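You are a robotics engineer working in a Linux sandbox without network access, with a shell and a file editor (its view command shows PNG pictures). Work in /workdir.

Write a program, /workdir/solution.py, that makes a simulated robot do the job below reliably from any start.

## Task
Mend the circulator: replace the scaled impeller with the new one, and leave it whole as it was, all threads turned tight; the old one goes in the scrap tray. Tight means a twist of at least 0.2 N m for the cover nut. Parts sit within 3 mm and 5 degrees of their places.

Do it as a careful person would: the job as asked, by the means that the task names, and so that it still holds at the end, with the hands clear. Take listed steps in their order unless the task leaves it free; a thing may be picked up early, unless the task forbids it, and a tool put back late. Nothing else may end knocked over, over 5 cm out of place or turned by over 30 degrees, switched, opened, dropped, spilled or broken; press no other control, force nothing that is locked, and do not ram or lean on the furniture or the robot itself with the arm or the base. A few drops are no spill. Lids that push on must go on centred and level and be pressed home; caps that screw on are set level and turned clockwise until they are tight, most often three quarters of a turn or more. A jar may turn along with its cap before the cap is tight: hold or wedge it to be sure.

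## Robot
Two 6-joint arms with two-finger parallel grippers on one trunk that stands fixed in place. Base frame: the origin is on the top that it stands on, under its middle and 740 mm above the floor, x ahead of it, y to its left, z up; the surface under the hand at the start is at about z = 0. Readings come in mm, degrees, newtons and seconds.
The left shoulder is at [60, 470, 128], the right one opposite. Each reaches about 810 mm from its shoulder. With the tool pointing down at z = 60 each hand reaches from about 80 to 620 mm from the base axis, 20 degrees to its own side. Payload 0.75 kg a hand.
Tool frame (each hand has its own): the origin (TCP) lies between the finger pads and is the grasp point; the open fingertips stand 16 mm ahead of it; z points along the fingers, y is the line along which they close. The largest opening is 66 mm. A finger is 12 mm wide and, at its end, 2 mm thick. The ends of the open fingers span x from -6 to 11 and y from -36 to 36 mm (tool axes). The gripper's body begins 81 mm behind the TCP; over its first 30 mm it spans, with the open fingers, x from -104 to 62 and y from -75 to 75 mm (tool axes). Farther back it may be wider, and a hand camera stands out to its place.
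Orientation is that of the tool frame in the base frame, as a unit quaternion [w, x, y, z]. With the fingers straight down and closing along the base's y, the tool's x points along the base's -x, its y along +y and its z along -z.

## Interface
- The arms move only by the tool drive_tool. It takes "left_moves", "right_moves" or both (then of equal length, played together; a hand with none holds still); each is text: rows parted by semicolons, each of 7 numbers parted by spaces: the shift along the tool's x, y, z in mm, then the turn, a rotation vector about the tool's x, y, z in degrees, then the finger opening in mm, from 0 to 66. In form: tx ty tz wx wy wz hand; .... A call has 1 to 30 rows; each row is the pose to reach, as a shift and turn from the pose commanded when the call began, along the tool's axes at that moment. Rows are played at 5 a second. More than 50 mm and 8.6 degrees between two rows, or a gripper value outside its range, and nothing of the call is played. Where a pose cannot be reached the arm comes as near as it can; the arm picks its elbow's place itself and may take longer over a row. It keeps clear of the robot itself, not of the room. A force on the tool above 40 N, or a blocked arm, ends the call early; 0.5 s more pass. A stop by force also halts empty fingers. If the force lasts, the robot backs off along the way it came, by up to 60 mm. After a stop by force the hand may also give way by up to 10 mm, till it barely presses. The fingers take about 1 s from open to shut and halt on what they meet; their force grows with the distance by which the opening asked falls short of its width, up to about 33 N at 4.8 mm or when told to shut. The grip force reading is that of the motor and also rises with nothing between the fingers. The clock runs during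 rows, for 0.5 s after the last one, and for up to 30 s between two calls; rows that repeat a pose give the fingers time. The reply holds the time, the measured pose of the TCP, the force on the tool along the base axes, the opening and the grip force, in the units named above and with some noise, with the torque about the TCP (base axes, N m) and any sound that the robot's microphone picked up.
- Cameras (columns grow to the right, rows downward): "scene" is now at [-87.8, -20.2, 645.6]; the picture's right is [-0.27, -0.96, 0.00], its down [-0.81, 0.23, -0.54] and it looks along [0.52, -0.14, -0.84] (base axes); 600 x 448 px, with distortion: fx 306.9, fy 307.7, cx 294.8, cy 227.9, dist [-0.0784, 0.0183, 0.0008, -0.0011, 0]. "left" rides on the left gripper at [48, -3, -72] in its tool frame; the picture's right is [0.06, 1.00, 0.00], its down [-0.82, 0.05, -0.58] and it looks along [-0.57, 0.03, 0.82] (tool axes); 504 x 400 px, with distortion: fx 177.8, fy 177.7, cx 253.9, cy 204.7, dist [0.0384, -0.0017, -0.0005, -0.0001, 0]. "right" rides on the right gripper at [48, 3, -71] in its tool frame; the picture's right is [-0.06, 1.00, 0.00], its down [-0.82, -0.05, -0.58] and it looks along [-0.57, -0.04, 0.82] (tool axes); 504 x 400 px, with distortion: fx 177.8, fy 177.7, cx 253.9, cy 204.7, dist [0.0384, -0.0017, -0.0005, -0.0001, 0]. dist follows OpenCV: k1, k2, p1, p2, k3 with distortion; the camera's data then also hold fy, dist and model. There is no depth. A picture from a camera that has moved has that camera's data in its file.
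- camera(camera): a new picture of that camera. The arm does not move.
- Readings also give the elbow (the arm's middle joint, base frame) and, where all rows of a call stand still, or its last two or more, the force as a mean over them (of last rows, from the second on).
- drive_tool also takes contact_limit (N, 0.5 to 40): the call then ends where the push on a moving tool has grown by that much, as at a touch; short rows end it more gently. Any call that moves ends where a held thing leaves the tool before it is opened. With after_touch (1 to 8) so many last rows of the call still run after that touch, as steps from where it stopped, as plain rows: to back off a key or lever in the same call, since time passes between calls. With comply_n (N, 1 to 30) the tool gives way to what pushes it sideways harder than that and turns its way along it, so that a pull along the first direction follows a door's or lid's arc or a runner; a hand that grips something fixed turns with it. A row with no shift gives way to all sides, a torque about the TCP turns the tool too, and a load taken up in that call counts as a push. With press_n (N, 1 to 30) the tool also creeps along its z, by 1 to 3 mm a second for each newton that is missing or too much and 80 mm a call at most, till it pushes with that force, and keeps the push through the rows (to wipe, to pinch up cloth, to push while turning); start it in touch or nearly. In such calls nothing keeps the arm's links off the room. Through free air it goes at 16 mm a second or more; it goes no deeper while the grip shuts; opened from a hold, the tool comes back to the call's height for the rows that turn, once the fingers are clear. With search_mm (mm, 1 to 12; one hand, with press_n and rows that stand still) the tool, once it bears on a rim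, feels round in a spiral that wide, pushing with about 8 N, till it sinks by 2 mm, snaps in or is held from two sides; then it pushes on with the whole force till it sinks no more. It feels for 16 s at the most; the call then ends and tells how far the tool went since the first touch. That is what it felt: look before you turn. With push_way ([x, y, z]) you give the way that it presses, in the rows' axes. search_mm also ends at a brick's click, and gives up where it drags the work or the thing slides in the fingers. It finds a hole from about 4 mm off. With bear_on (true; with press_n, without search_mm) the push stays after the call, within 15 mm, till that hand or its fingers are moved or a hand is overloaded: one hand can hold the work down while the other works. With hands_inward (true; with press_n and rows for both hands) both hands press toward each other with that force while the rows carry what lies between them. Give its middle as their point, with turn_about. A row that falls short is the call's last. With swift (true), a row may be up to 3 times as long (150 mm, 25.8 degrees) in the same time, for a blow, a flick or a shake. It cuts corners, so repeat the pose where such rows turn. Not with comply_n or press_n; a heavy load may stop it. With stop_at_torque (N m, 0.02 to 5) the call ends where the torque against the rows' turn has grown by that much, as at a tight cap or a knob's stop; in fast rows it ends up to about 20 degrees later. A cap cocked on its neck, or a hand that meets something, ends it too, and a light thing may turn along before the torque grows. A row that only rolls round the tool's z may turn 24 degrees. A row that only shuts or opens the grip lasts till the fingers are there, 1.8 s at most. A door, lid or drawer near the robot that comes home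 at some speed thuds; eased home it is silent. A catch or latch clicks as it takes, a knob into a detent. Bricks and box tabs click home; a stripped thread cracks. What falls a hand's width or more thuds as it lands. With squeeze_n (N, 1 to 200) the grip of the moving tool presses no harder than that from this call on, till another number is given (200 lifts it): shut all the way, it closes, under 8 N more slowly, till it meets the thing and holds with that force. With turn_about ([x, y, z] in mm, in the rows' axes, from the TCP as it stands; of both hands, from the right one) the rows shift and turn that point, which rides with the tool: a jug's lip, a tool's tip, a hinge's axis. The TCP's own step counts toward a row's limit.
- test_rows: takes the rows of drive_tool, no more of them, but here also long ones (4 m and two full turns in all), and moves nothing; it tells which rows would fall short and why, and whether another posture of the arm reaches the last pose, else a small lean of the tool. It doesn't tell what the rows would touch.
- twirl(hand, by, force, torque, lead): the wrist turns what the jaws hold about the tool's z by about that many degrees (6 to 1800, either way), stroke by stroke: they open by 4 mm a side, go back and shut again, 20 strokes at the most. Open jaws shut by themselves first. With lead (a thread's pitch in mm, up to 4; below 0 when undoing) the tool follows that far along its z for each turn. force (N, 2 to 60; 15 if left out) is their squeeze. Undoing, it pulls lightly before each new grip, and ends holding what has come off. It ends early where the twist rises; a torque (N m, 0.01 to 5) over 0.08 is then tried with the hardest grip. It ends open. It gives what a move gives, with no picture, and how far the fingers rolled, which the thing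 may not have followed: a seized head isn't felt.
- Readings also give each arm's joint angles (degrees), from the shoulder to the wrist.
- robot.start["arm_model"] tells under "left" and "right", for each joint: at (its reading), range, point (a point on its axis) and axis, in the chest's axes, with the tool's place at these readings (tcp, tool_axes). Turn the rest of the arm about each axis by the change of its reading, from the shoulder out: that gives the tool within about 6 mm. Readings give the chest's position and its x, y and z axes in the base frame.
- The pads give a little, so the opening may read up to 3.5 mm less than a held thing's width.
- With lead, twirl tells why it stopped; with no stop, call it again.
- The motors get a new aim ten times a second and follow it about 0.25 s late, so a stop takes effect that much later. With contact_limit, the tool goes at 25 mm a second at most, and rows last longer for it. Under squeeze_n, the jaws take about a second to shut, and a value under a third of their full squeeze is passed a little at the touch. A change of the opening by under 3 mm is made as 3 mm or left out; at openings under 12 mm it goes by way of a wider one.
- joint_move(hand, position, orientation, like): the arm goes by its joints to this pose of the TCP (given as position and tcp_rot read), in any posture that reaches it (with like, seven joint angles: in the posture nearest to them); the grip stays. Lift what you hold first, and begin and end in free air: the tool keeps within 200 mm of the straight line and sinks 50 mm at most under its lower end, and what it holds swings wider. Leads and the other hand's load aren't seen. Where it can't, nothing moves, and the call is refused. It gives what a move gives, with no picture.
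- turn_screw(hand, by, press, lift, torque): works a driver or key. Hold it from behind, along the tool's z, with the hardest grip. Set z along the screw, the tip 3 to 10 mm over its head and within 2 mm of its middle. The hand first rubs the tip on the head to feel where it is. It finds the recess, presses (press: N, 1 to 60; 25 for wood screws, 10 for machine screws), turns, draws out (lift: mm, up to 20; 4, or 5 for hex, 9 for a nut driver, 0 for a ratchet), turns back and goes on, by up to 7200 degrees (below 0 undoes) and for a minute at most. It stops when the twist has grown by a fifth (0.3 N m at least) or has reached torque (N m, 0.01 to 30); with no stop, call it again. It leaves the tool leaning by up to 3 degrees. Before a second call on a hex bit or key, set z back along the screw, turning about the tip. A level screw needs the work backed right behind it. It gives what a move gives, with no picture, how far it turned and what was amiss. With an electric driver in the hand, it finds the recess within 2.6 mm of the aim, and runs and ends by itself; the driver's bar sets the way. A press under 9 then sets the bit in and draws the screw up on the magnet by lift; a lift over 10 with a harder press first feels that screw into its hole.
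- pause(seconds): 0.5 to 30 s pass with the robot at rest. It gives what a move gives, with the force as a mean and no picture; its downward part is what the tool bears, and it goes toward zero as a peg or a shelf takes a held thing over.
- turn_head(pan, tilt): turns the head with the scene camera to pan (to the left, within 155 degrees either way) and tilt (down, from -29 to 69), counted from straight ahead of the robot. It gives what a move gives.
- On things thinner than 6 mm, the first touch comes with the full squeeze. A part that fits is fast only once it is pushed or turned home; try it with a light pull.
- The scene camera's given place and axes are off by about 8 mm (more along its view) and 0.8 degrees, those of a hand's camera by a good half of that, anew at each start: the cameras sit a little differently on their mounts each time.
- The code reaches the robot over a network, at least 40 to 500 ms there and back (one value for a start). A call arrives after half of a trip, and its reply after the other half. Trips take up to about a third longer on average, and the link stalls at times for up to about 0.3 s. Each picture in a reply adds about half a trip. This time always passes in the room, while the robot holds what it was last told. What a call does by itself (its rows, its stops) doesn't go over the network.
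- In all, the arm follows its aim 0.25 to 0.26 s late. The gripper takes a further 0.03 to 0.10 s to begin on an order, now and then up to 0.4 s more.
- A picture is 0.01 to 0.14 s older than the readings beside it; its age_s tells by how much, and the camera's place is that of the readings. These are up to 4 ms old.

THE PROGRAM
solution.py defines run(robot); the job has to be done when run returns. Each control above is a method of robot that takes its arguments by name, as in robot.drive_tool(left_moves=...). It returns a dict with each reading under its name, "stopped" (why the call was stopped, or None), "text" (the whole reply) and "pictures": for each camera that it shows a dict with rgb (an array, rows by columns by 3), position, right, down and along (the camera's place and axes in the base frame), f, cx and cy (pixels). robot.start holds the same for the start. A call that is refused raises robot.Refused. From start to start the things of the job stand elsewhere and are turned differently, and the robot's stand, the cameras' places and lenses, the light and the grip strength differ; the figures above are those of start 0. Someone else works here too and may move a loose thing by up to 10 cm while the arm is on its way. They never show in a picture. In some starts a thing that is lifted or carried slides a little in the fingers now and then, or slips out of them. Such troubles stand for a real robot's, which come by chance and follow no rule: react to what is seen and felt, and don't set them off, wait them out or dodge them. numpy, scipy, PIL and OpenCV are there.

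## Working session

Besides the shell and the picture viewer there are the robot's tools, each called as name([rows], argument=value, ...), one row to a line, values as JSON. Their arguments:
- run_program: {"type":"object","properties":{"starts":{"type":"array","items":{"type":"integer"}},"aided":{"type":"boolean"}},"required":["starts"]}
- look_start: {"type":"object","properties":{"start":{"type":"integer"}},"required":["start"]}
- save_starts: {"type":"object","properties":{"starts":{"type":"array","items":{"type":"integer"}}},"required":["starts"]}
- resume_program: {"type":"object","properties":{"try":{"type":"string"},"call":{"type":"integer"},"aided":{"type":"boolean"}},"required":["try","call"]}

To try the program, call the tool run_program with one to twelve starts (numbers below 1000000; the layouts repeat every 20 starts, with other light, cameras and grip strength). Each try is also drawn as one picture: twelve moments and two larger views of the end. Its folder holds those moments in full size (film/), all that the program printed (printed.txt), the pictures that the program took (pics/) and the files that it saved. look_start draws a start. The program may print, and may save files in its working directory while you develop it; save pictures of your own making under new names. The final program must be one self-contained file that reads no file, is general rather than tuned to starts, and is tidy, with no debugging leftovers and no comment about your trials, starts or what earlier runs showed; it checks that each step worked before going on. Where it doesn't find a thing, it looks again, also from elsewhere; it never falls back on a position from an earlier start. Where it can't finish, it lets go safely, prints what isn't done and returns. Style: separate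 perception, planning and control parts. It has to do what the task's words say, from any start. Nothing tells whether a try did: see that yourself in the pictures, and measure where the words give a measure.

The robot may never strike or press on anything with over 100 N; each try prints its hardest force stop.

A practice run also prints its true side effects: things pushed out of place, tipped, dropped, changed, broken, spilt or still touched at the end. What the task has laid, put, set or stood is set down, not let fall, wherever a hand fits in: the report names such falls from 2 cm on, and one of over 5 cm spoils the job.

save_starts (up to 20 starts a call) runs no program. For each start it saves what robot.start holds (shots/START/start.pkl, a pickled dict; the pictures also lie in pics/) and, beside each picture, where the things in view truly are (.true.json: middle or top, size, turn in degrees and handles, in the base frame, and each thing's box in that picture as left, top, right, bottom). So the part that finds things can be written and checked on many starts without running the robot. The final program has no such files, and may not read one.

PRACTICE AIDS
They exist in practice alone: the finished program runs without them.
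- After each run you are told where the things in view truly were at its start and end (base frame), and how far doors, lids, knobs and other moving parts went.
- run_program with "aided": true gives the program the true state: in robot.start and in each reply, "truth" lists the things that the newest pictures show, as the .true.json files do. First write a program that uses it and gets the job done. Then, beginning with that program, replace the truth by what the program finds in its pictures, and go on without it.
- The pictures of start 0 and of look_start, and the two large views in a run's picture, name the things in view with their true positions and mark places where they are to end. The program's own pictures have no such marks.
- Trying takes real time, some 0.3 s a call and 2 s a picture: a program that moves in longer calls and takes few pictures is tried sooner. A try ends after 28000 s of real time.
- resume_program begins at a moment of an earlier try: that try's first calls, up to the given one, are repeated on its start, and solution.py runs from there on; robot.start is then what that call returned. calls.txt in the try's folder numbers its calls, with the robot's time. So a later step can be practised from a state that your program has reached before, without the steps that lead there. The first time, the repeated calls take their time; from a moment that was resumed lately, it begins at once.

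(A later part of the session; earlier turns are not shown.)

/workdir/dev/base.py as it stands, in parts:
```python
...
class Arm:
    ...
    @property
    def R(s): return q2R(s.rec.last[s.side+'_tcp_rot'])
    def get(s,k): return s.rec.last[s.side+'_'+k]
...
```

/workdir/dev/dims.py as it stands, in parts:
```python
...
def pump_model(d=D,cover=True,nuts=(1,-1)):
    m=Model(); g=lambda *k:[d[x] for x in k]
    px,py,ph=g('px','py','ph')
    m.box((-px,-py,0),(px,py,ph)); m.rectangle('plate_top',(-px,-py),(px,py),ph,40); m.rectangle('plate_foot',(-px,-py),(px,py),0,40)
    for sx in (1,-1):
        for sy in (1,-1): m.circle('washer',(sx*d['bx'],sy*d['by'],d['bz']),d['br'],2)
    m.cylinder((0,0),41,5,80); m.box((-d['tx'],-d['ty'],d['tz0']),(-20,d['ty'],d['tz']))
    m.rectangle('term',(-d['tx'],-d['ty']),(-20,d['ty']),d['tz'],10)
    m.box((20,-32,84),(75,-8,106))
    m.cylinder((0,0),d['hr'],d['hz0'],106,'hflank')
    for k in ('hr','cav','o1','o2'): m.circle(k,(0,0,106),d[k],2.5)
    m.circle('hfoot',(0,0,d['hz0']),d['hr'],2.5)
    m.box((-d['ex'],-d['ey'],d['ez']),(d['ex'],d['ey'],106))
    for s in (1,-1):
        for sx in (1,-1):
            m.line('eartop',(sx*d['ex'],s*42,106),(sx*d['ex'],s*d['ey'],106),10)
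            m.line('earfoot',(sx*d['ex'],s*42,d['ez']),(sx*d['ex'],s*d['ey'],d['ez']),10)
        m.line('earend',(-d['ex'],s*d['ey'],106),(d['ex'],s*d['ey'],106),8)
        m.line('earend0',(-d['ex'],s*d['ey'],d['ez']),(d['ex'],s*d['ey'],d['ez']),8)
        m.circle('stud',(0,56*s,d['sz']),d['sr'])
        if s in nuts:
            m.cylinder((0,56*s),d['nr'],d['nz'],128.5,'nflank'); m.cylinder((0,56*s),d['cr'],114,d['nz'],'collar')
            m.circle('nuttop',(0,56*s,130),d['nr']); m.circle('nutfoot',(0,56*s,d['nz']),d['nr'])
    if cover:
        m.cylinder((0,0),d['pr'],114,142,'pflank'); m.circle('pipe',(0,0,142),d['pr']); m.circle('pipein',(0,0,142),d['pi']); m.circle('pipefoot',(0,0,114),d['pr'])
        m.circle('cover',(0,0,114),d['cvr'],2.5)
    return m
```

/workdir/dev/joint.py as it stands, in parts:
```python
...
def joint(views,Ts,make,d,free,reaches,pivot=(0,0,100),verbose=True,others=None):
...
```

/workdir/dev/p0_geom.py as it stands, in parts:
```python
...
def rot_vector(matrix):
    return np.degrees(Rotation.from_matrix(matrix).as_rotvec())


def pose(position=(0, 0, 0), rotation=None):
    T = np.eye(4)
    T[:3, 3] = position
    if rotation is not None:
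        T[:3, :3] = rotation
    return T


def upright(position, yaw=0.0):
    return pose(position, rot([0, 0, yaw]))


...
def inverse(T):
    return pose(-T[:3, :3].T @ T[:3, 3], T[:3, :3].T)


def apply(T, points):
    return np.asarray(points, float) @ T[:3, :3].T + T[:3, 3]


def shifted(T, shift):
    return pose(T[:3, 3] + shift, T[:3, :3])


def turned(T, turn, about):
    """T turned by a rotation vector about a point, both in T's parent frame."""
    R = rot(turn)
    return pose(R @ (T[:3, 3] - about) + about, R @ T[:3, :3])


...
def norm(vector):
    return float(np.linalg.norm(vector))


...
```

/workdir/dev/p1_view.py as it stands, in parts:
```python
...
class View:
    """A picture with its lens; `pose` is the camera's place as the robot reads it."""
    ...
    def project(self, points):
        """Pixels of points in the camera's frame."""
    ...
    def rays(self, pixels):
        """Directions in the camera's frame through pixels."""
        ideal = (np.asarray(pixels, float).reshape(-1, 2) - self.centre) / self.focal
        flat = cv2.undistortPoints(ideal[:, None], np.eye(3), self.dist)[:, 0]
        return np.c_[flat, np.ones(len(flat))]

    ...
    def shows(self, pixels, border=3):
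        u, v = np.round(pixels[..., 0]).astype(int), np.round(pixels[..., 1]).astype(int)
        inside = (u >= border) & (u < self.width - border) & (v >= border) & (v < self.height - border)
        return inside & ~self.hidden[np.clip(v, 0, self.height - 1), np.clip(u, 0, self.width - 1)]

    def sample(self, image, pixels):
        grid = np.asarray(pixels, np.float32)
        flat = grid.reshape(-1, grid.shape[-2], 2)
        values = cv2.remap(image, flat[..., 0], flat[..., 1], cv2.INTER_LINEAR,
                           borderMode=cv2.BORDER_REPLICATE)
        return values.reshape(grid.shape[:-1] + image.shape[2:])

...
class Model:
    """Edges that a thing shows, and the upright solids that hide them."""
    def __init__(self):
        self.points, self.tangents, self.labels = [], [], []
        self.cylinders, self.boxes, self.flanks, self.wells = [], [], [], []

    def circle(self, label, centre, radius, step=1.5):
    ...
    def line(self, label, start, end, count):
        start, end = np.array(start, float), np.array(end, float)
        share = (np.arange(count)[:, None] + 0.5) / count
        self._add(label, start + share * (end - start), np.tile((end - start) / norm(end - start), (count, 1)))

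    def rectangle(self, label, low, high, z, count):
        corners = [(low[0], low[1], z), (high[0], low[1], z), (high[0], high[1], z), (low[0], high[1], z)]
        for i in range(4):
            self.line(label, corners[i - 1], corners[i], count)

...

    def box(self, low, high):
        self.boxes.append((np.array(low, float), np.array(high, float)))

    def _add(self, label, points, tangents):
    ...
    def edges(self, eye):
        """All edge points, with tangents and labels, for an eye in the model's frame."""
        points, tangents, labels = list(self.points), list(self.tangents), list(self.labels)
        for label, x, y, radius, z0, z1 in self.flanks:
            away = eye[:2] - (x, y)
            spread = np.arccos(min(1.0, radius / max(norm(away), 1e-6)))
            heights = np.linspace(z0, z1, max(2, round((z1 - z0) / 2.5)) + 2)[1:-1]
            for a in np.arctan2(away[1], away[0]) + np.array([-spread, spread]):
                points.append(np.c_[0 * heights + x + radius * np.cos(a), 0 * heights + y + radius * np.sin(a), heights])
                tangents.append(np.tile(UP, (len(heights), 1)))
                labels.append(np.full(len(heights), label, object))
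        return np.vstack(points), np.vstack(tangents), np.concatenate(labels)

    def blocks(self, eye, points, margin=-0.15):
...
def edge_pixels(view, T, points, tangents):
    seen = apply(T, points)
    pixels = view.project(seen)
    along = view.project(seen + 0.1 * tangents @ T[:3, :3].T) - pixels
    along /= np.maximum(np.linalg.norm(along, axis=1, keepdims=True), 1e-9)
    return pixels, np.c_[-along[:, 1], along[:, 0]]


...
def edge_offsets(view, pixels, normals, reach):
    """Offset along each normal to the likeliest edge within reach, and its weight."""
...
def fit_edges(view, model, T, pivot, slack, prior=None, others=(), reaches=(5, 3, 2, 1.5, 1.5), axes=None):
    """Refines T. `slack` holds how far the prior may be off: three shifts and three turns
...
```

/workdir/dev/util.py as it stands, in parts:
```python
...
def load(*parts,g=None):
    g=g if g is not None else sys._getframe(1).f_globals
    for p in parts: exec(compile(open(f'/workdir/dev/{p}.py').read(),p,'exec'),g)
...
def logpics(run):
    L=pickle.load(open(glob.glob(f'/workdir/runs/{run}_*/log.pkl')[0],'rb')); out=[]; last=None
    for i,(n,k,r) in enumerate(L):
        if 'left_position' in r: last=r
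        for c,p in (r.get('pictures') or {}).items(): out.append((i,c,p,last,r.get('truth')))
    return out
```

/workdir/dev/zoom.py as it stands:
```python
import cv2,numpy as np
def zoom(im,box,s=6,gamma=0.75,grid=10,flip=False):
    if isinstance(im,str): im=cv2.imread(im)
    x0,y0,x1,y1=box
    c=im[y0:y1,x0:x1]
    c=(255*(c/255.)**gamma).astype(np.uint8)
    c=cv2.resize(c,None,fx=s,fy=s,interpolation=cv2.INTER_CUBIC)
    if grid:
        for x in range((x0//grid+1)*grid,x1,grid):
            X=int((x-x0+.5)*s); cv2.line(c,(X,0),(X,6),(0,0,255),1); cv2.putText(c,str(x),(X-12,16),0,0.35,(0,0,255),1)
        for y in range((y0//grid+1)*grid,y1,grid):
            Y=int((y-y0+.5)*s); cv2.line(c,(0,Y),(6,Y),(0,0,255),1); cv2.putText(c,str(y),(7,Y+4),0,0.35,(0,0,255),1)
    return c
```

View /workdir/tmp/a.png

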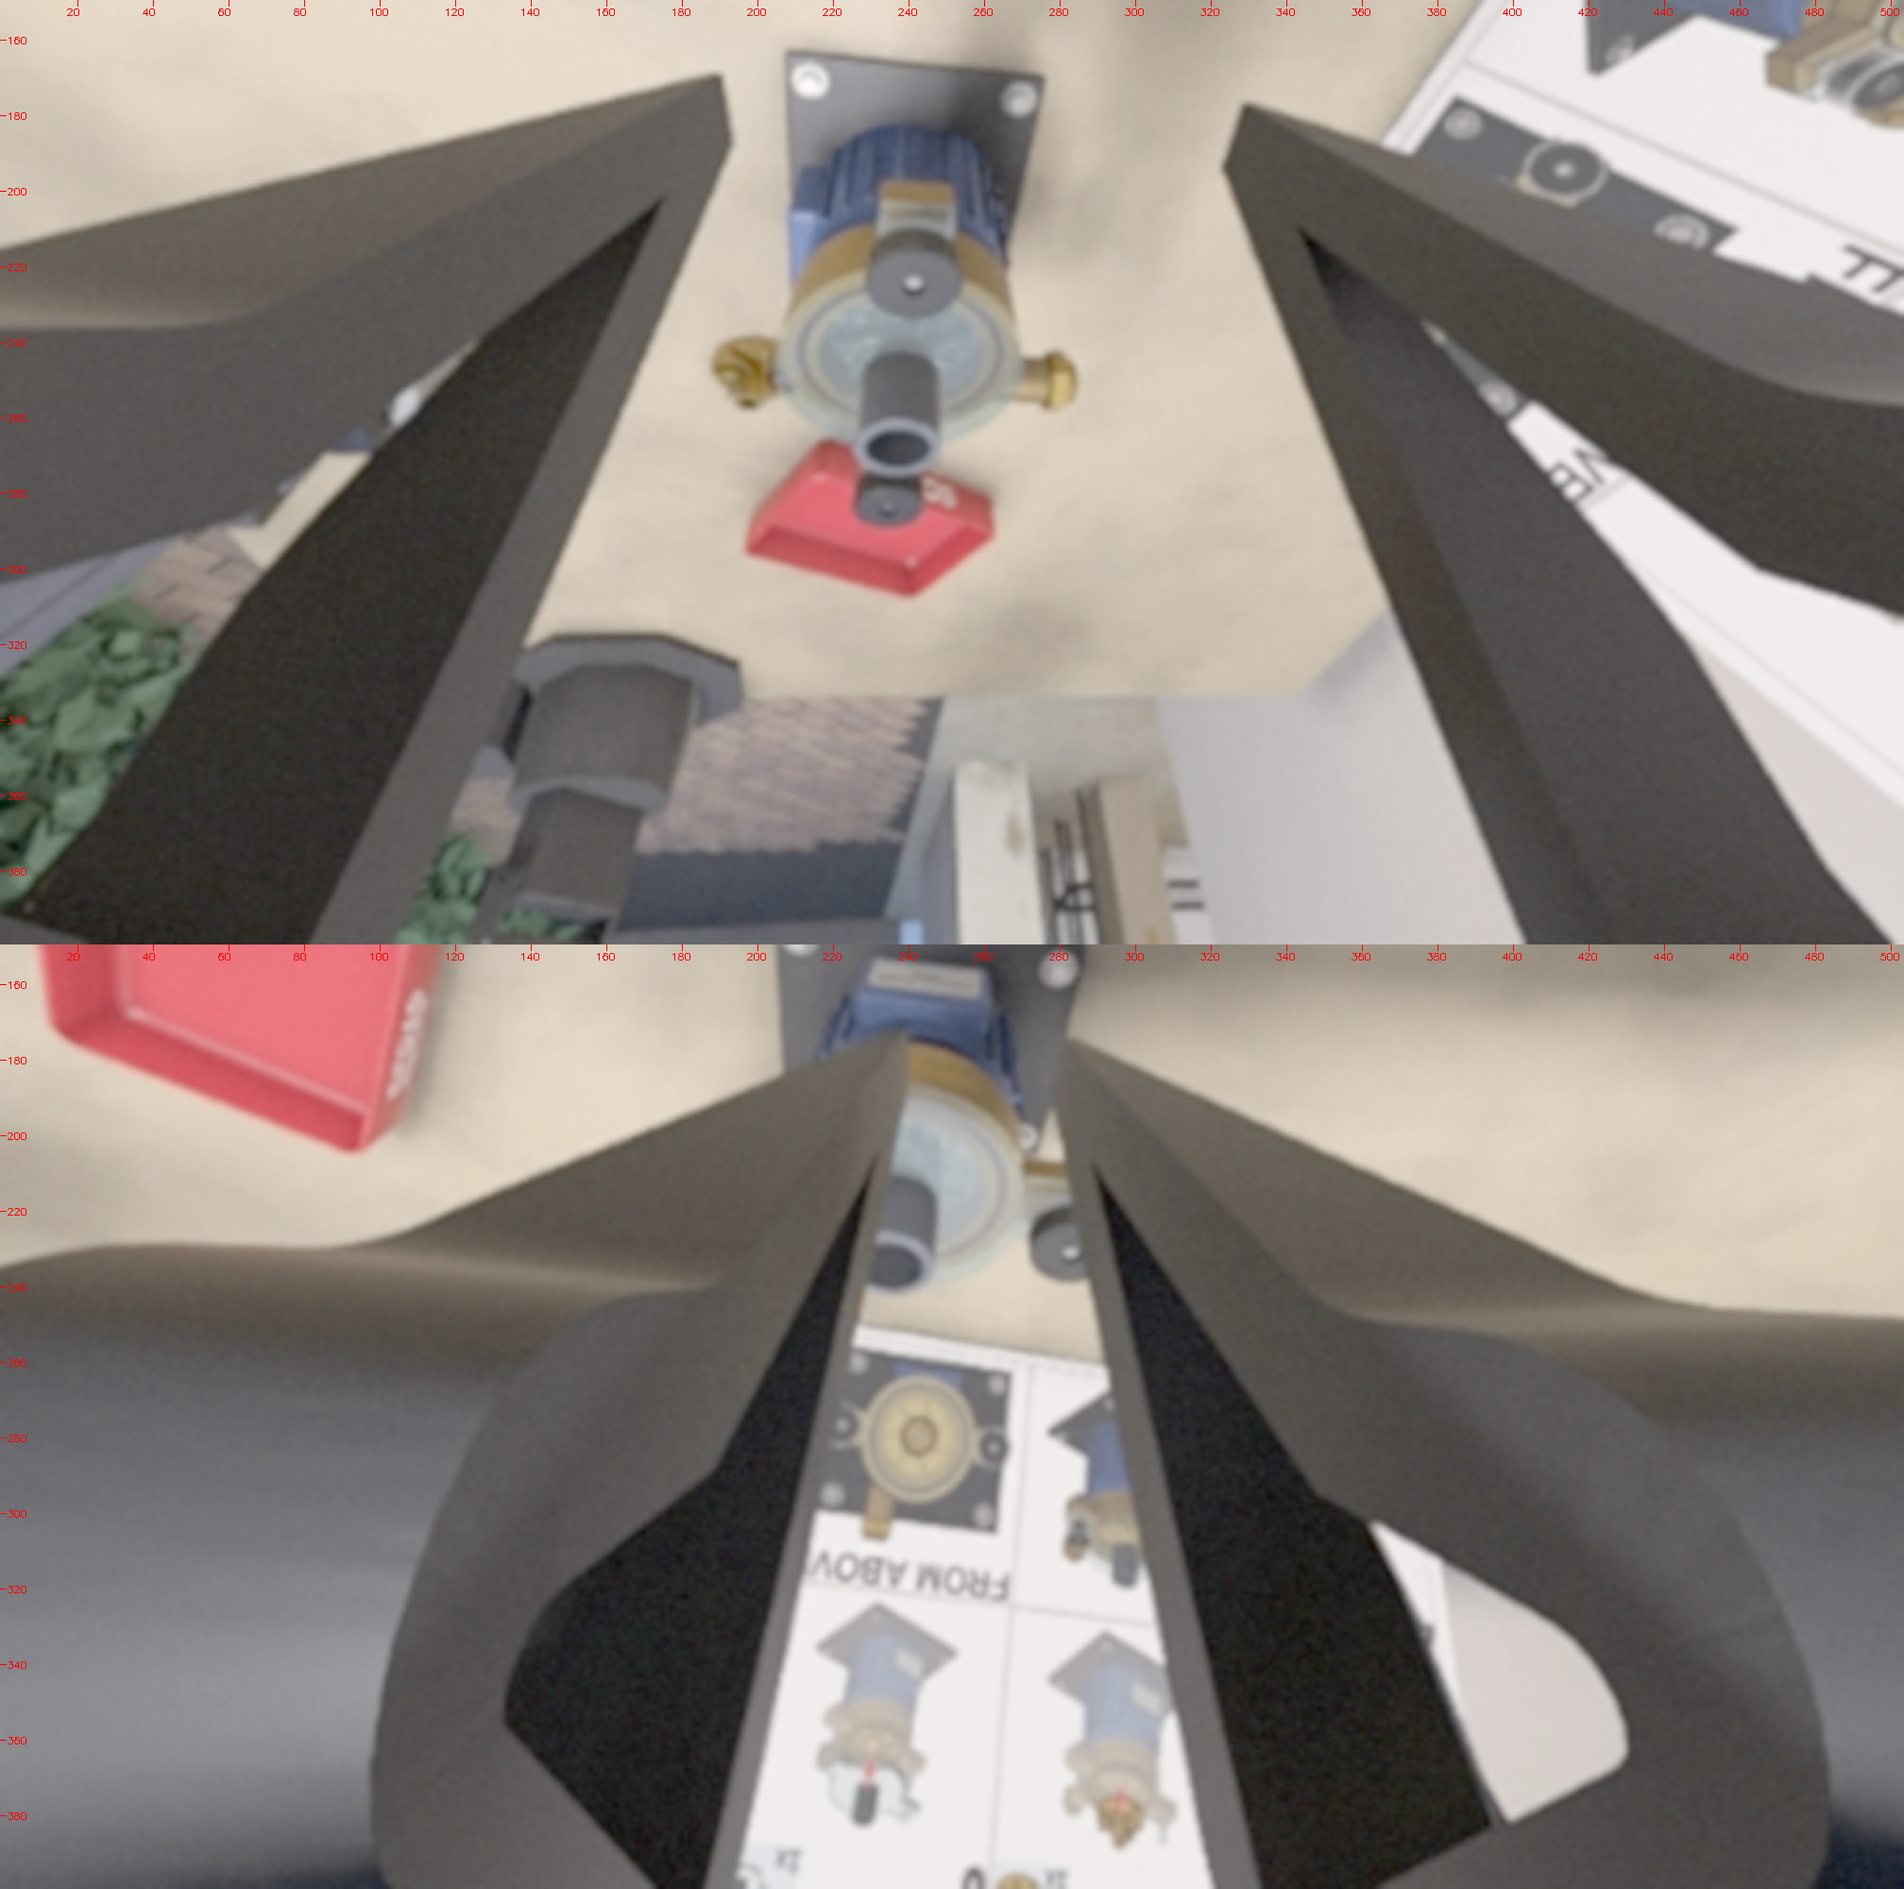

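```bash
cd /workdir; cat > dev/t4.py <<'E'
from util import *
load('p0_geom','p1_view')
from scipy.optimize import least_squares
def tool(rd,side):
    q=rd[side+'_tcp_rot']; return pose(rd[side+'_position'],Rotation.from_quat([*q[1:],q[0]]).as_matrix())
def fmodel(d,w):
    m=Model()
    for s in (1,-1):
        A=(d[0],s*(w/2+d[1]),d[2]);B=(d[3],s*(w/2+d[4]),d[5]);C=(d[6],s*(w/2+d[7]),-20);E=(d[8],s*(w/2+d[9]),-20)
        m.line('o',A,C,30); m.line('t',A,B,10); m.line('i',B,E,30)
    return m
d=np.array([5,.3,16,-5,.3,16,12,12,-12,0.])
data=[]
for i in range(20):
    s=pickle.load(open(f'shots/{i}/start.pkl','rb'))
    for c in ('left','right'):
        v=View(s['pictures'][c]); data.append([(v,s[c+'_width'])],); data[-1]=dict(vs=data[-1],T0=inverse(v.pose)@tool(s,c),n=(i,c))
for i,c,p,rd,tr in logpics('003'):
    if c=='left' and i in (28,32,42,44,46,48,50): data[0]['vs'].append((View(p),rd['left_width']))
# line geometry from clicked pixels on the first camera
T=data[0]['T0'].copy(); v=data[0]['vs'][0][0]
clicks=[(65.9,-1,'o',(0,215.5)),(65.9,-1,'o',(190.3,169.3)),(65.9,1,'o',(329,177)),(65.9,1,'o',(503,233.5)),(19.9,-1,'o',(108,224)),(19.9,1,'o',(420,235)),(65.9,-1,'i',(83,399)),(65.9,1,'i',(403,399)),(65.9,-1,'i',(193.5,187)),(65.9,1,'i',(323.5,193.5)),(19.9,-1,'i',(186,399)),(19.9,1,'i',(321,399))]
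def res(x):
    dd=d.copy(); dd[6:]=x[:4]; TT=shifted(T,x[4:7]); out=[]
    for w,s,l,px in clicks:
        P=np.array([(dd[0],s*(w/2+dd[1]),dd[2]),(dd[6],s*(w/2+dd[7]),-20)] if l=='o' else [(dd[3],s*(w/2+dd[4]),dd[5]),(dd[8],s*(w/2+dd[9]),-20)])
        Q=apply(TT,P); n=np.cross(Q[0],Q[1]); n/=norm(n); r=v.rays(px)[0]; out.append(178*n@r/norm(r))
    for s,P,px in [(-1,(5,-33.25,16),(190.3,169.3)),(1,(5,33.25,16),(329,177)),(-1,(-5,-33.25,16),(193.5,187)),(1,(-5,33.25,16),(323.5,193.5))]:
        out+=list(v.project(apply(TT,P))-px)
    return out
s=least_squares(res,np.r_[d[6:],0,0,0]); print(s.x,s.fun); d[6:]=s.x[:4]
for D in data:
    v,w=D['vs'][0]; m=fmodel(d,w); fits=[]
    rng=np.random.default_rng(0)
    c=[]
    for dz in range(-18,19,3):
        for dy in range(-12,13,2):
            for dx in range(-10,11,2):
                TT=shifted(D['T0'],[dx,dy,dz]); c.append(TT)
    P,Tn,_=m.edges(np.zeros(3)); P=P[::2];Tn=Tn[::2]
    sc=[]
    for TT in c:
        px,nr=edge_pixels(v,TT,P,Tn); a=v.sample(v.tone,px+4*nr).sum(-1)-v.sample(v.tone,px-4*nr).sum(-1)
        sc.append(np.minimum(np.abs(a),.6)[v.shows(px)].sum())
    fits=[fit_edges(v,m,c[k],(0,0,16),[6,6,6,.5,.5,.5],prior=D['T0'],reaches=(6,4,3,2,1.5)) for k in np.argsort(sc)[::-1][:6]]
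    f=max(fits,key=lambda f:f.score); D['T']=f.T; D['s']=f.score
for it in range(6):
    obs=[]
    for j,D in enumerate(data):
        for v,w in D['vs']:
            P,Tn,_=fmodel(d,w).edges(np.zeros(3)); px,nr=edge_pixels(v,D['T'],P,Tn); off,wt=edge_offsets(v,px,nr,2); wt=wt*v.shows(px)
            obs.append((j,v,w,px+off[:,None]*nr,nr,np.sqrt(wt/(1+(off/.6)**2))))
    def res(x):
        out=[]
        Ts=[shifted(turned(D['T'],x[13+6*j:16+6*j],np.zeros(3)),x[10+6*j:13+6*j]) for j,D in enumerate(data)]
        cache={}
        for j,v,w,tg,nr,wt in obs:
            if w not in cache: cache[w]=fmodel(x[:10],w).edges(np.zeros(3))[0]
            out.append(((v.project(apply(Ts[j],cache[w]))-tg)*nr).sum(1)*wt)
        for T,D in zip(Ts,data):
            out.append(np.r_[(inverse(T)[:3,3]-inverse(D['T0'])[:3,3])/5,rot_vector(T[:3,:3]@D['T0'][:3,:3].T)/.4]*.5)
        return np.concatenate(out)
    x=np.r_[d,np.zeros(6*len(data))]; r0=res(x); J=np.stack([(res(x+1e-4*e)-r0)/1e-4 for e in np.eye(len(x))],1)
    x=x-np.linalg.lstsq(J,r0,rcond=None)[0]; d=x[:10]
    for j,D in enumerate(data): D['T']=shifted(turned(D['T'],x[13+6*j:16+6*j],np.zeros(3)),x[10+6*j:13+6*j])
    print(d,np.sqrt(np.mean(res(np.r_[d,np.zeros(6*len(data))])**2)))
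for D in data:
    v,w=D['vs'][0]; f=fit_edges(v,fmodel(d,w),D['T'],(0,0,16),[6,6,6,.5,.5,.5],prior=D['T0'],reaches=(1.5,))
    print(D['n'],round(f.score,2),'given',inverse(D['T0'])[:3,3],'fit',inverse(f.T)[:3,3],rot_vector(f.T[:3,:3]@D['T0'][:3,:3].T),np.sqrt(np.diag(f.spread)))
E
time python3 dev/t4.py
```

```text
[ 12.12  17.   -17.     4.4    2.24   1.45 -10.74] [-0.81 -0.62  0.07 -0.11 -0.47 -1.11  4.46  2.9  -1.11 -1.41  0.15  1.83 -1.49 -0.36 -1.12 -0.46 -1.61  0.47 -1.51  0.65]
[  8.25   0.42  17.4   -1.34   0.01  16.19  15.53  17.8  -14.43   3.73] 0.15530911270367098
[  8.35   0.4   17.1   -1.4    0.02  16.03  15.54  17.74 -14.59   3.73] 0.1595925436590151
[  8.35   0.41  17.09  -1.4    0.02  16.01  15.56  17.67 -14.58   3.73] 0.16142504319923565
[  8.35   0.42  17.09  -1.41   0.03  16.03  15.57  17.63 -14.57   3.72] 0.16162891881212568
[  8.35   0.42  17.08  -1.42   0.03  16.04  15.57  17.64 -14.58   3.72] 0.16158126769736114
[  8.35   0.42  17.09  -1.42   0.03  16.03  15.57  17.65 -14.58   3.72] 0.16184231366673726
(0, 'left') 0.94 given [ 46.66  -2.78 -72.19] fit [ 44.99  -5.34 -62.29] [ 0.03  0.01 -0.02] [0.16 0.11 0.3  0.34 0.3  0.23]
(0, 'right') 0.94 given [ 47.44   2.08 -71.48] fit [ 48.03   1.4  -75.49] [-0.15  0.15 -0.48] [0.18 0.12 0.37 0.36 0.33 0.24]
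(1, 'left') 0.92 given [ 48.4   -2.98 -71.88] fit [ 40.78   0.79 -63.64] [ 0.02 -0.27  0.15] [0.15 0.11 0.29 0.34 0.3  0.2 ]
(1, 'right') 0.92 given [ 47.79   3.25 -71.5 ] fit [ 50.05  -2.33 -80.2 ] [ 0.13  0.13 -0.59] [0.2  0.13 0.42 0.37 0.36 0.26]
(2, 'left') 0.94 given [ 47.55  -2.2  -72.26] fit [ 49.01   3.4  -65.55] [-0.1  -0.15 -0.09] [0.17 0.12 0.31 0.34 0.32 0.26]
(2, 'right') 0.97 given [ 47.25   2.86 -71.67] fit [ 43.56   3.27 -71.46] [-0.05  0.16 -0.32] [0.16 0.11 0.32 0.34 0.31 0.21]
(3, 'left') 0.88 given [ 47.8   -1.97 -71.77] fit [ 42.74  -3.96 -62.15] [-0.1  -0.13  0.16] [0.17 0.12 0.31 0.35 0.32 0.22]
(3, 'right') 0.83 given [ 47.19   2.98 -71.79] fit [ 52.03   2.09 -75.75] [-0.11  0.06  0.28] [0.23 0.16 0.47 0.38 0.36 0.27]
(4, 'left') 0.94 given [ 48.    -3.43 -71.9 ] fit [ 47.16  -8.02 -73.32] [ 0.    0.02 -0.27] [0.18 0.12 0.36 0.35 0.33 0.23]
(4, 'right') 0.96 given [ 47.8    3.04 -71.9 ] fit [ 48.56   5.63 -71.58] [-0.15  0.11  0.3 ] [0.18 0.12 0.35 0.35 0.33 0.25]
(5, 'left') 0.92 given [ 46.64  -2.44 -72.19] fit [ 48.1   -2.31 -75.51] [-0.11  0.03 -0.09] [0.19 0.12 0.37 0.36 0.34 0.24]
(5, 'right') 0.94 given [ 47.09   2.46 -71.37] fit [ 49.52   2.21 -79.81] [-0.13  0.01 -0.36] [0.19 0.12 0.39 0.36 0.35 0.25]
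(6, 'left') 0.94 given [ 46.66  -2.65 -72.18] fit [ 49.33  -0.04 -74.93] [ 0.01 -0.05  0.06] [0.19 0.12 0.37 0.35 0.34 0.25]
(6, 'right') 0.96 given [ 47.55   2.21 -71.55] fit [ 45.11   3.86 -67.1 ] [ 0.   -0.04  0.29] [0.16 0.11 0.32 0.34 0.31 0.23]
(7, 'left') 0.94 given [ 48.5   -3.16 -71.95] fit [ 43.79  -1.15 -68.57] [ 0.18 -0.09 -0.02] [0.16 0.11 0.31 0.34 0.31 0.22]
(7, 'right') 0.96 given [ 47.86   3.48 -71.67] fit [ 51.71   0.28 -73.95] [ 0.22  0.01 -0.21] [0.19 0.13 0.38 0.36 0.34 0.26]
(8, 'left') 0.92 given [ 46.8   -3.88 -72.21] fit [ 44.21  -2.57 -71.04] [ 0.06 -0.16 -0.38] [0.18 0.12 0.36 0.36 0.34 0.23]
(8, 'right') 0.9 given [ 48.3    2.39 -71.67] fit [ 52.15   4.65 -74.09] [ 0.02  0.09 -0.14] [0.2  0.13 0.4  0.36 0.34 0.27]
(9, 'left') 0.97 given [ 46.46  -2.63 -72.1 ] fit [ 49.43  -2.44 -67.69] [ 0.11 -0.14 -0.2 ] [0.18 0.12 0.33 0.35 0.32 0.26]
(9, 'right') 0.95 given [ 47.24   2.28 -71.49] fit [ 44.82   8.64 -70.83] [ 0.18  0.11 -0.35] [0.17 0.11 0.33 0.35 0.33 0.22]
(10, 'left') 0.95 given [ 43.39  -3.06 -67.62] fit [ 56.59  -8.5  -77.62] [ 0.12 -0.21  0.11] [0.21 0.14 0.42 0.36 0.36 0.29]
(10, 'right') 0.97 given [ 48.1    1.87 -71.76] fit [ 40.53   7.38 -65.97] [ 0.34 -0.09  0.28] [0.15 0.1  0.3  0.34 0.3  0.2 ]
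(11, 'left') 0.93 given [ 47.25  -3.78 -72.12] fit [ 52.34   2.69 -75.73] [ 0.09 -0.15  0.48] [0.2  0.13 0.4  0.36 0.35 0.27]
(11, 'right') 0.96 given [ 48.18   2.58 -71.17] fit [ 49.49   3.04 -81.88] [ 0.27  0.01 -0.03] [0.19 0.12 0.41 0.36 0.35 0.24]
(12, 'left') 0.94 given [ 48.1   -2.84 -71.99] fit [ 43.53  -1.33 -66.67] [-0.25 -0.11 -0.14] [0.17 0.11 0.32 0.35 0.32 0.22]
(12, 'right') 0.97 given [ 47.69   3.4  -71.41] fit [ 49.56   1.45 -73.62] [-0.16  0.03  0.14] [0.19 0.12 0.37 0.35 0.34 0.25]
(13, 'left') 0.97 given [ 46.56  -3.4  -72.26] fit [ 38.55  -2.72 -60.46] [ 0.05 -0.13  0.16] [0.14 0.1  0.27 0.33 0.29 0.19]
(13, 'right') 0.94 given [ 47.64   1.84 -71.45] fit [ 52.69   4.01 -70.02] [0.08 0.08 0.35] [0.19 0.12 0.35 0.35 0.34 0.28]
(14, 'left') 0.82 given [ 44.62  -3.53 -68.24] fit [ 55.06  -3.12 -79.26] [-0.17  0.07  0.08] [0.24 0.15 0.47 0.37 0.38 0.3 ]
(14, 'right') 0.96 given [ 47.9    2.47 -71.15] fit [ 44.21   4.45 -67.9 ] [ 0.28  0.01 -0.63] [0.16 0.11 0.31 0.34 0.31 0.22]
(15, 'left') 0.88 given [ 47.96  -2.13 -72.17] fit [ 40.05  -0.37 -68.24] [ 0.09 -0.08  0.29] [0.16 0.12 0.34 0.36 0.3  0.2 ]
(15, 'right') 0.96 given [ 47.2    3.46 -71.67] fit [ 49.98   5.96 -74.46] [-0.22  0.12  0.15] [0.19 0.12 0.38 0.36 0.34 0.25]
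(16, 'left') 0.96 given [ 47.99  -3.59 -71.85] fit [ 46.5   -3.07 -72.56] [-0.14 -0.15  0.61] [0.17 0.11 0.34 0.35 0.33 0.23]
(16, 'right') 0.96 given [ 48.19   3.21 -71.66] fit [ 49.41   2.5  -71.94] [-0.22 -0.05  0.02] [0.18 0.12 0.34 0.35 0.33 0.25]
(17, 'left') 0.92 given [ 48.01  -3.74 -72.21] fit [ 46.75  -5.04 -72.04] [-0.11  0.03  0.13] [0.18 0.12 0.35 0.35 0.34 0.24]
(17, 'right') 0.91 given [ 48.29   3.5  -71.59] fit [ 43.36   3.83 -70.41] [-0.17  0.05  0.11] [0.17 0.12 0.35 0.35 0.32 0.22]
(18, 'left') 0.94 given [ 48.29  -1.94 -71.95] fit [ 46.71  -3.91 -68.42] [ 0.23 -0.12  0.09] [0.17 0.11 0.33 0.35 0.34 0.24]
(18, 'right') 0.96 given [ 44.91   3.11 -69.5 ] fit [ 52.22   2.08 -81.59] [0.   0.09 0.07] [0.2  0.13 0.41 0.36 0.35 0.26]
(19, 'left') 0.88 given [ 49.01  -3.04 -72.08] fit [ 47.    -1.62 -67.68] [ 0.06 -0.08  0.09] [0.18 0.12 0.34 0.35 0.33 0.24]
(19, 'right') 0.83 given [ 47.82   3.64 -71.61] fit [ 46.7    0.47 -70.67] [-0.06  0.15 -0.06] [0.2  0.14 0.41 0.37 0.36 0.25]
real	0m22.456s
user	0m22.677s
sys	0m0.553s
```

```bash
cd /workdir; cat > dev/t5.py <<'E'
from util import *
load('p0_geom')
class Chain:
    def __init__(s,m,chest):
        k=[0,1,3,4,5,6]
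        s.q0=np.array(m['at'])[k]; s.pt=apply(chest,np.array(m['point'])[k]); s.ax=np.array(m['axis'])[k]@chest[:3,:3].T; s.ax/=np.linalg.norm(s.ax,axis=1,keepdims=True)
        s.T0=chest@pose(m['tcp'],Rotation.from_matrix(np.array(m['tool_axes']).T).as_matrix())
    def fk(s,q):
        M=np.eye(4); P=[];A=[]
        for p,a,d in zip(s.pt,s.ax,q-s.q0):
            P.append(apply(M,p));A.append(M[:3,:3]@a); M=M@turned(np.eye(4),a*d,p)
        T=M@s.T0; A=np.array(A)
        return T,np.vstack([np.radians(np.cross(A,T[:3,3]-np.array(P))).T,A.T])
    def ik(s,T,q):
        q=q.copy()
        for _ in range(30):
            F,J=s.fk(q); e=np.r_[T[:3,3]-F[:3,3],rot_vector(T[:3,:3]@F[:3,:3].T)]
            q+=np.clip(np.linalg.solve(J,e),-15,15)
        return q
def tool(rd,side):
    q=rd[side+'_tcp_rot']; return pose(rd[side+'_position'],Rotation.from_quat([*q[1:],q[0]]).as_matrix())
if __name__=='__main__':
  for run in ('002','003'):
    L=pickle.load(open(glob.glob(f'runs/{run}_*/log.pkl')[0],'rb')); s=L[0][2]
    chest=pose(s['chest position'],np.array(s['chest axes']).T)
    for side in ('left','right'):
        ch=Chain(s['arm_model'][side],chest); C=tool(s,side); prev=ch.q0
        for i,(n,k,r) in enumerate(L):
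            if side+'_moves' in k:
                row=np.array(k[side+'_moves'].split(';')[-1].split(),float); C=C@pose(row[:3],rot(row[3:6]))
                q=np.array(r[side+'_joint angles'])[[0,1,3,4,5,6]]; qm=ch.ik(tool(r,side),q); qc=ch.ik(C,q); F,J=ch.fk(q)
                tau=J[:3].T@np.array(r[side+'_wrist_force'])*57.3/1000+J[3:].T@np.array(r[side+'_moment'])
                print(side[0],i,'move',(qc-prev).round(1),'cmd-q',qc-q,'tau',tau,'fkerr',round(norm(F[:3,3]-tool(r,side)[:3,3]),1)); prev=qc
E
python3 dev/t5.py
```

```text
l 3 move [ 11.1  11.2  -1.2   0.  -11.1  11.3] cmd-q [ 0.03  0.1  -0.39  0.23 -0.49  0.16] tau [-0.47  0.74  3.1  -0.16  2.11 -0.13] fkerr 0.5
l 5 move [-0.   0.2  7.4 -0.  -7.6 -0. ] cmd-q [ 0.03 -0.41  1.39  0.33 -0.85  0.15] tau [-0.03 -1.57 -1.06  0.02  0.07 -0.09] fkerr 0.6
l 7 move [-2.3  2.3 -0.5 -0.  -1.8 -2.3] cmd-q [-0.15 -0.28  0.9   0.33 -0.7  -0.33] tau [ 0.39 -1.34 -0.29  0.29  0.59  0.09] fkerr 0.7
l 9 move [ -1.9 -11.2  14.4  -0.   -3.2  -1.9] cmd-q [-0.56 -1.53  1.05  0.33 -0.3  -0.65] tau [ 0.25 -0.08 -2.75  0.25 -1.81  0.1 ] fkerr 0.6
l 11 move [-0.   0.8  2.9  0.  -3.7 -0. ] cmd-q [-0.36  0.25  1.16  0.13 -0.48 -0.25] tau [ 0.63 -4.2  -3.72  0.5  -0.39 -0.01] fkerr 0.8
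l 13 move [  4.2   8.  -16.8  -0.    8.7 -40.8] cmd-q [-0.06  0.19 -0.42  0.41  0.07 -0.74] tau [-0.62  0.53  2.91 -0.14  1.86  0.13] fkerr 0.5
l 15 move [  0.  -0.   0.  -0.  -0. -45.] cmd-q [-0.05 -0.01 -0.01  0.37  0.26 -0.63] tau [ 0.04 -1.01 -1.59  0.06 -0.6   0.12] fkerr 0.5
l 17 move [  0.  -0.   0.  -0.  -0. -45.] cmd-q [-0.05 -0.02  0.    0.25  0.03 -0.42] tau [-0.06 -0.38 -0.52  0.1  -0.1   0.12] fkerr 0.5
l 19 move [ -0.   -0.2  -3.5   0.    3.7 -45. ] cmd-q [-0.05 -0.26 -0.19  0.36 -0.18 -0.63] tau [-0.2   0.81  2.15 -0.02  1.1   0.09] fkerr 0.3
l 21 move [-0.   0.  -0.   0.   0.1 90. ] cmd-q [-0.05 -0.24  0.08  0.27 -0.01  0.37] tau [ 0.3  -0.14  0.37  0.12  0.32 -0.11] fkerr 0.5
l 23 move [-0.  -0.   0.   0.1 -0.  90. ] cmd-q [-0.07 -0.34  0.19  0.13 -0.22  0.35] tau [ 0.16 -0.36 -0.6   0.04 -0.17 -0.15] fkerr 0.2
l 25 move [-0.1  0.1 -0.1 -0.   0.  -0.1] cmd-q [-0.18 -0.24  0.04  0.13 -0.18  0.14] tau [0.28 0.26 2.22 0.16 1.56 0.  ] fkerr 0.2
l 26 move [-0.1  0.1 -0.1 -0.   0.  -0.1] cmd-q [-0.3  -0.14 -0.1   0.13 -0.14  0.02] tau [ 0.3   0.49  2.35  0.14  1.53 -0.04] fkerr 0.3
l 27 move [-0.1  0.1 -0.1 -0.   0.  -0.1] cmd-q [-0.42 -0.04 -0.15  0.13 -0.1  -0.09] tau [ 0.38 -0.17  2.03  0.21  1.63  0.04] fkerr 0.3
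l 28 move [-0.2  0.2 -0.3 -0.   0.1 -0.2] cmd-q [-0.35  0.07 -0.14  0.13 -0.31 -0.23] tau [0.43 0.8  3.19 0.26 1.95 0.08] fkerr 0.5
l 29 move [ 0.1 -0.1  0.1  0.  -0.   0.1] cmd-q [-0.23 -0.14  0.21  0.13 -0.45 -0.11] tau [0.52 0.88 2.88 0.28 1.68 0.04] fkerr 0.4
l 30 move [ 0.1 -0.1  0.1  0.  -0.   0.1] cmd-q [-0.12 -0.24  0.35  0.13 -0.5   0.01] tau [0.03 0.51 1.8  0.04 1.08 0.  ] fkerr 0.4
l 31 move [ 0.1 -0.1  0.1  0.  -0.   0.1] cmd-q [-0.   -0.34  0.3   0.13 -0.24  0.12] tau [-0.14 -0.68 -2.08 -0.1  -1.17 -0.07] fkerr 0.4
l 32 move [ 0.2 -0.2  0.3  0.  -0.1  0.2] cmd-q [ 0.23 -0.54  0.39  0.13 -0.32  0.35] tau [-0.32 -0.51 -2.22 -0.16 -1.32 -0.07] fkerr 0.3
l 33 move [ 0.4 -0.3  0.4  0.  -0.1  0.4] cmd-q [ 0.39 -0.74  0.31  0.13 -0.25  0.31] tau [-0.13 -0.6  -3.26 -0.13 -2.1  -0.14] fkerr 0.5
l 34 move [-0.1 -0.4  0.5 -0.  -0.1 -0.1] cmd-q [ 0.25 -1.09  0.41  0.13 -0.29  0.17] tau [-0.29  0.02 -3.19 -0.13 -2.41 -0.05] fkerr 0.6
l 35 move [-0.1 -0.4  0.5 -0.  -0.1 -0.1] cmd-q [ 0.12 -0.94  0.3   0.13 -0.24  0.04] tau [ 0.14 -0.26 -3.31  0.03 -2.31 -0.03] fkerr 0.5
l 36 move [-0.1 -0.3  0.5 -0.  -0.1 -0.1] cmd-q [-0.02 -0.99  0.29  0.13 -0.28 -0.09] tau [ 0.07 -0.14 -3.43  0.05 -2.44  0.04] fkerr 0.6
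l 37 move [ 0.1  0.3 -0.5  0.   0.1  0.1] cmd-q [ 0.12 -0.54 -0.2   0.13 -0.14  0.04] tau [-0.12  0.78  0.34 -0.05 -0.25 -0.05] fkerr 0.5
l 38 move [ 0.1  0.4 -0.5  0.   0.1  0.1] cmd-q [ 0.25 -0.19 -0.29  0.13 -0.19  0.17] tau [-0.34  1.46  2.54 -0.18  1.03 -0.08] fkerr 0.4
l 39 move [ 0.1  0.4 -0.5  0.   0.1  0.1] cmd-q [ 0.29  0.16 -0.29  0.13 -0.25  0.21] tau [-0.42  0.93  3.3  -0.25  1.95 -0.11] fkerr 0.2
l 40 move [ 0.  -0.  -0.4  0.   0.4  0. ] cmd-q [ 0.29  0.15 -0.16  0.13 -0.27  0.21] tau [-0.5   1.05  3.42 -0.26  1.98 -0.07] fkerr 0.3
l 41 move [ 0.  -0.  -0.4  0.   0.4  0. ] cmd-q [ 0.29  0.04 -0.23  0.13 -0.19  0.21] tau [ 0.07  0.42  3.09  0.    2.08 -0.13] fkerr 0.5
l 42 move [ 0.  -0.  -0.4  0.   0.4  0. ] cmd-q [ 0.19 -0.06 -0.21  0.13 -0.21  0.11] tau [-0.42  1.37  3.14 -0.22  1.61 -0.07] fkerr 0.3
l 43 move [-0.   0.   0.4 -0.  -0.4 -0. ] cmd-q [ 0.19 -0.06  0.17  0.13 -0.59  0.11] tau [-0.38  0.52  2.75 -0.21  1.94 -0.1 ] fkerr 0.7
l 44 move [-0.   0.   0.4 -0.  -0.4 -0. ] cmd-q [ 0.19 -0.05  0.64  0.13 -0.57  0.11] tau [-0.19 -0.68 -0.24 -0.08  0.26 -0.06] fkerr 0.1
l 45 move [-0.   0.   0.4 -0.  -0.4 -0. ] cmd-q [ 0.19 -0.04  0.61  0.13 -0.45  0.11] tau [ 0.12 -1.09 -1.33  0.1  -0.36 -0.01] fkerr 0.1
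r 1 move [-23.1 -34.8  41.9  -0.1  -8.3 -22.5] cmd-q [ 0.57  0.01 -0.15 -0.68  0.28  0.15] tau [ 0.02 -0.28 -2.2   0.04 -1.13  0.16] fkerr 0.5
l 1 move [-16.8 -17.4  11.1   0.    5.3 -16.6] cmd-q [ 0.2  -0.12  0.11 -0.28  0.35 -0.07] tau [ 0.23 -0.17 -2.46  0.17 -1.52  0.14] fkerr 0.5
l 27 move [ 15.1   6.9  18.4  -0.1 -25.3 -74.9] cmd-q [ 0.34  0.44  0.34  0.17 -0.24 -0.24] tau [-0.31 -0.8  -0.88 -0.05  0.05  0.08] fkerr 0.6
l 29 move [-16.8  -6.4  27.7  39.9 -33.4 -39.7] cmd-q [-0.12  0.    0.31  0.36 -0.49 -0.23] tau [-0.2  -0.42 -1.64  0.39 -0.6   0.05] fkerr 0.6
l 31 move [ 18.    7.8 -29.1 -39.9  33.5  40.9] cmd-q [ 0.05  0.53 -1.04 -0.23  0.84 -0.03] tau [-0.08  0.37  2.8  -0.09  1.58 -0.1 ] fkerr 0.3
l 33 move [18.7 -7.9  8.5 -3.9 -9.8 64.5] cmd-q [ 0.38 -0.38  0.35  0.13 -0.24  0.49] tau [-0.36  0.11 -2.27 -0.35 -1.43 -0.08] fkerr 0.4
l 35 move [  6.6  -6.3  24.1 -18.  -33.3  19.5] cmd-q [ 0.87 -0.16 -0.31  0.03  0.26  0.67] tau [-0.23 -0.05 -2.01 -0.39 -1.04 -0.06] fkerr 0.4
l 37 move [  6.4  21.9 -34.3   6.7  35.   41.3] cmd-q [ 0.25  0.38 -0.95  0.75  0.36  0.23] tau [-0.67  0.45  2.86 -0.11  1.71 -0.13] fkerr 0.6
l 39 move [  7.8   3.5   9.8 -17.6  -8.5  18.1] cmd-q [ 0.25  0.25  0.28 -0.02 -0.21  0.  ] tau [-0.42 -1.05 -0.93 -0.49  0.06 -0.09] fkerr 0.5
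l 41 move [-15.8  -2.5 -22.   32.9  21.7 -29.6] cmd-q [-0.34  0.26 -0.99  0.84  0.64 -0.52] tau [0.11 1.01 2.74 0.11 1.32 0.1 ] fkerr 0.5
l 43 move [ 0.  0. -0. -0.  0.  0.] cmd-q [-0.34  0.16 -0.69  0.54  0.24 -0.52] tau [0.2  0.61 2.81 0.09 1.54 0.04] fkerr 0.6
l 45 move [ 0.  0. -0. -0.  0.  0.] cmd-q [-0.34  0.16 -0.49  0.54  0.14 -0.52] tau [0.49 0.62 2.77 0.22 1.47 0.07] fkerr 0.2
l 47 move [-0. -0.  0.  0. -0. -0.] cmd-q [-0.34  0.06 -0.39  0.44  0.04 -0.52] tau [0.2  0.17 2.5  0.12 1.53 0.14] fkerr 0.4
l 49 move [-0. -0.  0.  0. -0. -0.] cmd-q [-0.34  0.06 -0.39  0.44  0.04 -0.42] tau [0.25 0.17 1.64 0.11 0.93 0.05] fkerr 0.4
l 51 move [ 0.  0. -0. -0.  0.  0.] cmd-q [-0.24  0.06 -0.39  0.64  0.24 -0.42] tau [0.44 0.23 0.74 0.34 0.48 0.03] fkerr 0.6
l 53 move [-0. -0.  0.  0. -0. -0.] cmd-q [-0.24  0.06 -0.39  0.54  0.24 -0.42] tau [ 0.04 -0.54 -0.32 -0.08  0.15  0.03] fkerr 0.5
r 2 move [  3.8   6.1   7.8  -0.1 -15.1 -85.7] cmd-q [ 0.28  0.33  0.4   0.18  0.01 -0.24] tau [-0.18 -1.01 -0.09 -0.05  0.45  0.15] fkerr 0.3
r 4 move [ -3.3 -10.5  28.3  10.9 -35.   -7.1] cmd-q [-0.02 -1.02  0.92  0.33 -1.02 -0.07] tau [-0.13 -0.05 -3.2   0.17 -2.31  0.06] fkerr 0.4
r 6 move [ -3.9  -3.9  20.   28.4 -27.7 -27.9] cmd-q [ 0.06 -0.86  0.61  0.41 -0.9   0.05] tau [-0.46  1.07 -2.38  0.31 -1.54  0.06] fkerr 0.8
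r 8 move [ -2.6   0.4   9.2  44.9  -4.9 -44.9] cmd-q [-0.11 -0.02  0.32  1.1  -0.31 -0.68] tau [-0.31 -0.24 -1.73  0.41 -0.31  0.07] fkerr 0.5
r 10 move [ -0.7   2.    2.7 -12.8  -2.4   8.8] cmd-q [-0.12  0.85 -0.17 -0.59  0.    0.67] tau [-0.28 -0.89 -0.99  0.11 -0.1  -0.06] fkerr 0.2
r 12 move [ 11.2 -10.7 -16.  -67.9  18.7  89.9] cmd-q [ 0.53 -0.14 -1.51 -0.67  0.64  0.91] tau [ 0.12  2.39  2.05 -0.03  0.5  -0.03] fkerr 0.4
r 14 move [ 13.4   3.    0.1 -22.7   1.6  45.5] cmd-q [ 0.23  0.57 -1.15  0.31  0.39  0.19] tau [-0.34  0.72  3.23  0.22  1.72 -0.07] fkerr 0.6
r 16 move [ -5.6  14.1 -19.9  19.3  31.   34.1] cmd-q [-0.46  0.37 -0.41  0.53  0.15  0.31] tau [ 0.    0.83  3.17 -0.14  1.97 -0.16] fkerr 0.7
r 18 move [-0.   2.8  5.4  0.  -8.3 -0. ] cmd-q [-0.46  0.22  0.63  0.53 -0.14  0.1 ] tau [ 0.48 -1.53 -1.35  0.01 -0.26 -0.17] fkerr 0.4
r 20 move [ 1.7  0.8  2.8  0.  -3.6  1.7] cmd-q [-0.07  0.62  0.26  0.54 -0.27  0.09] tau [ 0.29 -1.85 -1.43 -0.05 -0.15 -0.13] fkerr 0.3
r 22 move [ 13.8  -0.8   6.  -22.9  -3.8  25.1] cmd-q [ 0.26 -0.36  0.29  0.15 -0.19  0.3 ] tau [ 0.24 -0.61 -2.12 -0.3  -1.2  -0.09] fkerr 0.7
r 24 move [ 0.  -7.  -9.5  2.3 15.4 -6.5] cmd-q [ 0.26 -1.19 -0.31  0.68  0.   -0.51] tau [ 0.07  1.41  0.67  0.23 -0.27  0.12] fkerr 0.1
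r 26 move [-50.8 -31.1   5.   20.5  25.9 -55.5] cmd-q [ 0.37 -0.09 -0.45 -0.48  0.38 -0.04] tau [ 0.01  1.05  1.16  0.05 -0.04  0.16] fkerr 0.7
```

```bash
cd /workdir; python3 - <<'E'
s=open('dev/p1_view.py').read()
s=s.replace("""        self.cylinders, self.boxes, self.flanks, self.wells = [], [], [], []
""","""        self.cylinders, self.boxes, self.flanks, self.slabs, self.bowls = [], [], [], [], []
""")
s=s.replace("""    def box(self, low, high):
        self.boxes.append((np.array(low, float), np.array(high, float)))
""","""    def box(self, low, high, outline=None):
        \"\"\"A solid; with a label for `outline`, its outline as seen from above is fitted too.\"\"\"
        self.boxes.append((np.array(low, float), np.array(high, float)))
        if outline:
            self.slabs.append((outline,) + self.boxes[-1])

    def bowl(self, radius, z):
        \"\"\"A hollow round the model's axis: what lies in it shows only through its mouth at z.\"\"\"
        self.bowls.append((radius, z))
""")
s=s.replace("""        return np.vstack(points), np.vstack(tangents), np.concatenate(labels)
""","""        for label, low, high in self.slabs:
            for across, along in ((0, 1), (1, 0)):
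                for face, outward in ((low[across], -1), (high[across], 1)):
                    row = np.zeros((40, 3))
                    row[:, across] = face
                    row[:, along] = np.linspace(low[along] + 2, high[along] - 2, 40)
                    row[:, 2] = low[2] if (eye[across] - face) * outward > 0 else high[2]
                    points.append(row)
                    tangents.append(np.tile(np.eye(3)[along], (40, 1)))
                    labels.append(np.full(40, label, object))
        return np.vstack(points), np.vstack(tangents), np.concatenate(labels)
""")
open('dev/p1_view.py','w').write(s)
s=open('dev/dims.py').read()
s=s.replace("m.box((-px,-py,0),(px,py,ph)); m.rectangle('plate_top',(-px,-py),(px,py),ph,40); m.rectangle('plate_foot',(-px,-py),(px,py),0,40)","m.box((-px,-py,0),(px,py,ph),'plate')")
open('dev/dims.py','w').write(s)
E
cat > dev/t6.py <<'E'
from util import *
load('p0_geom','p1_view','dims','joint')
d,F=pickle.load(open('tmp/fits2.pkl','rb')); W=upright((270,100,0))
F=[f for j,f in enumerate(F) if j not in (14,19,22,24)]
views=[View(f[0]) for f in F]; Ts=[f[1] for f in F]
for v in views:
    dark=(cv2.GaussianBlur(v.rgb,(0,0),1).max(2)<70).astype(np.uint8); dark=cv2.morphologyEx(dark,cv2.MORPH_OPEN,np.ones((9,9)))
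    n,l=cv2.connectedComponents(dark); 
    v.hidden=cv2.dilate(np.isin(l,[l[390,60],l[390,450],l[225,5],l[250,498]]).astype(np.uint8)*dark,np.ones((7,7)))>0
d.update(px=55,py=65,ph=4)
d,Ts=joint(views,Ts,pump_model,d,list(d),[2]*8+[1.5]*12)
E
python3 dev/t6.py | sed 's/np.float64//g'
```

```text
0.797 {'px': 55.38, 'py': 65.31, 'ph': 3.62, 'bx': 44.31, 'by': 54.43, 'bz': 5.95, 'br': 7.35, 'hr': 41.7, 'hz0': 81.68, 'cav': 28.88, 'o1': 33.08, 'o2': 36.03, 'ex': 10.88, 'ey': 67.73, 'ez': 95.92, 'pr': 13.21, 'pi': 10.21, 'nr': 13.08, 'nz': 120.69, 'cr': 7.49, 'sz': 129.05, 'sr': 2.04, 'tx': 45.35, 'ty': 22.14, 'tz': 55.01, 'tz0': 25.0, 'cvr': 41.97}
{'o2': (0.78), 'pipe': (0.68), 'pipein': (0.71), 'hr': (0.69), 'plate': (0.96), 'pipefoot': (0.91), 'hfoot': (0.81), 'washer': (0.96), 'nutfoot': (0.9), 'nflank': (0.94), 'o1': (0.85), 'term': (0.64), 'stud': (0.84), 'earfoot': (0.84), 'cav': (0.76), 'hflank': (0.79), 'earend': (0.55), 'eartop': (0.58), 'cover': (0.69), 'nuttop': (0.8), 'pflank': (0.94), 'earend0': (0.79), 'collar': (0.5)}
```

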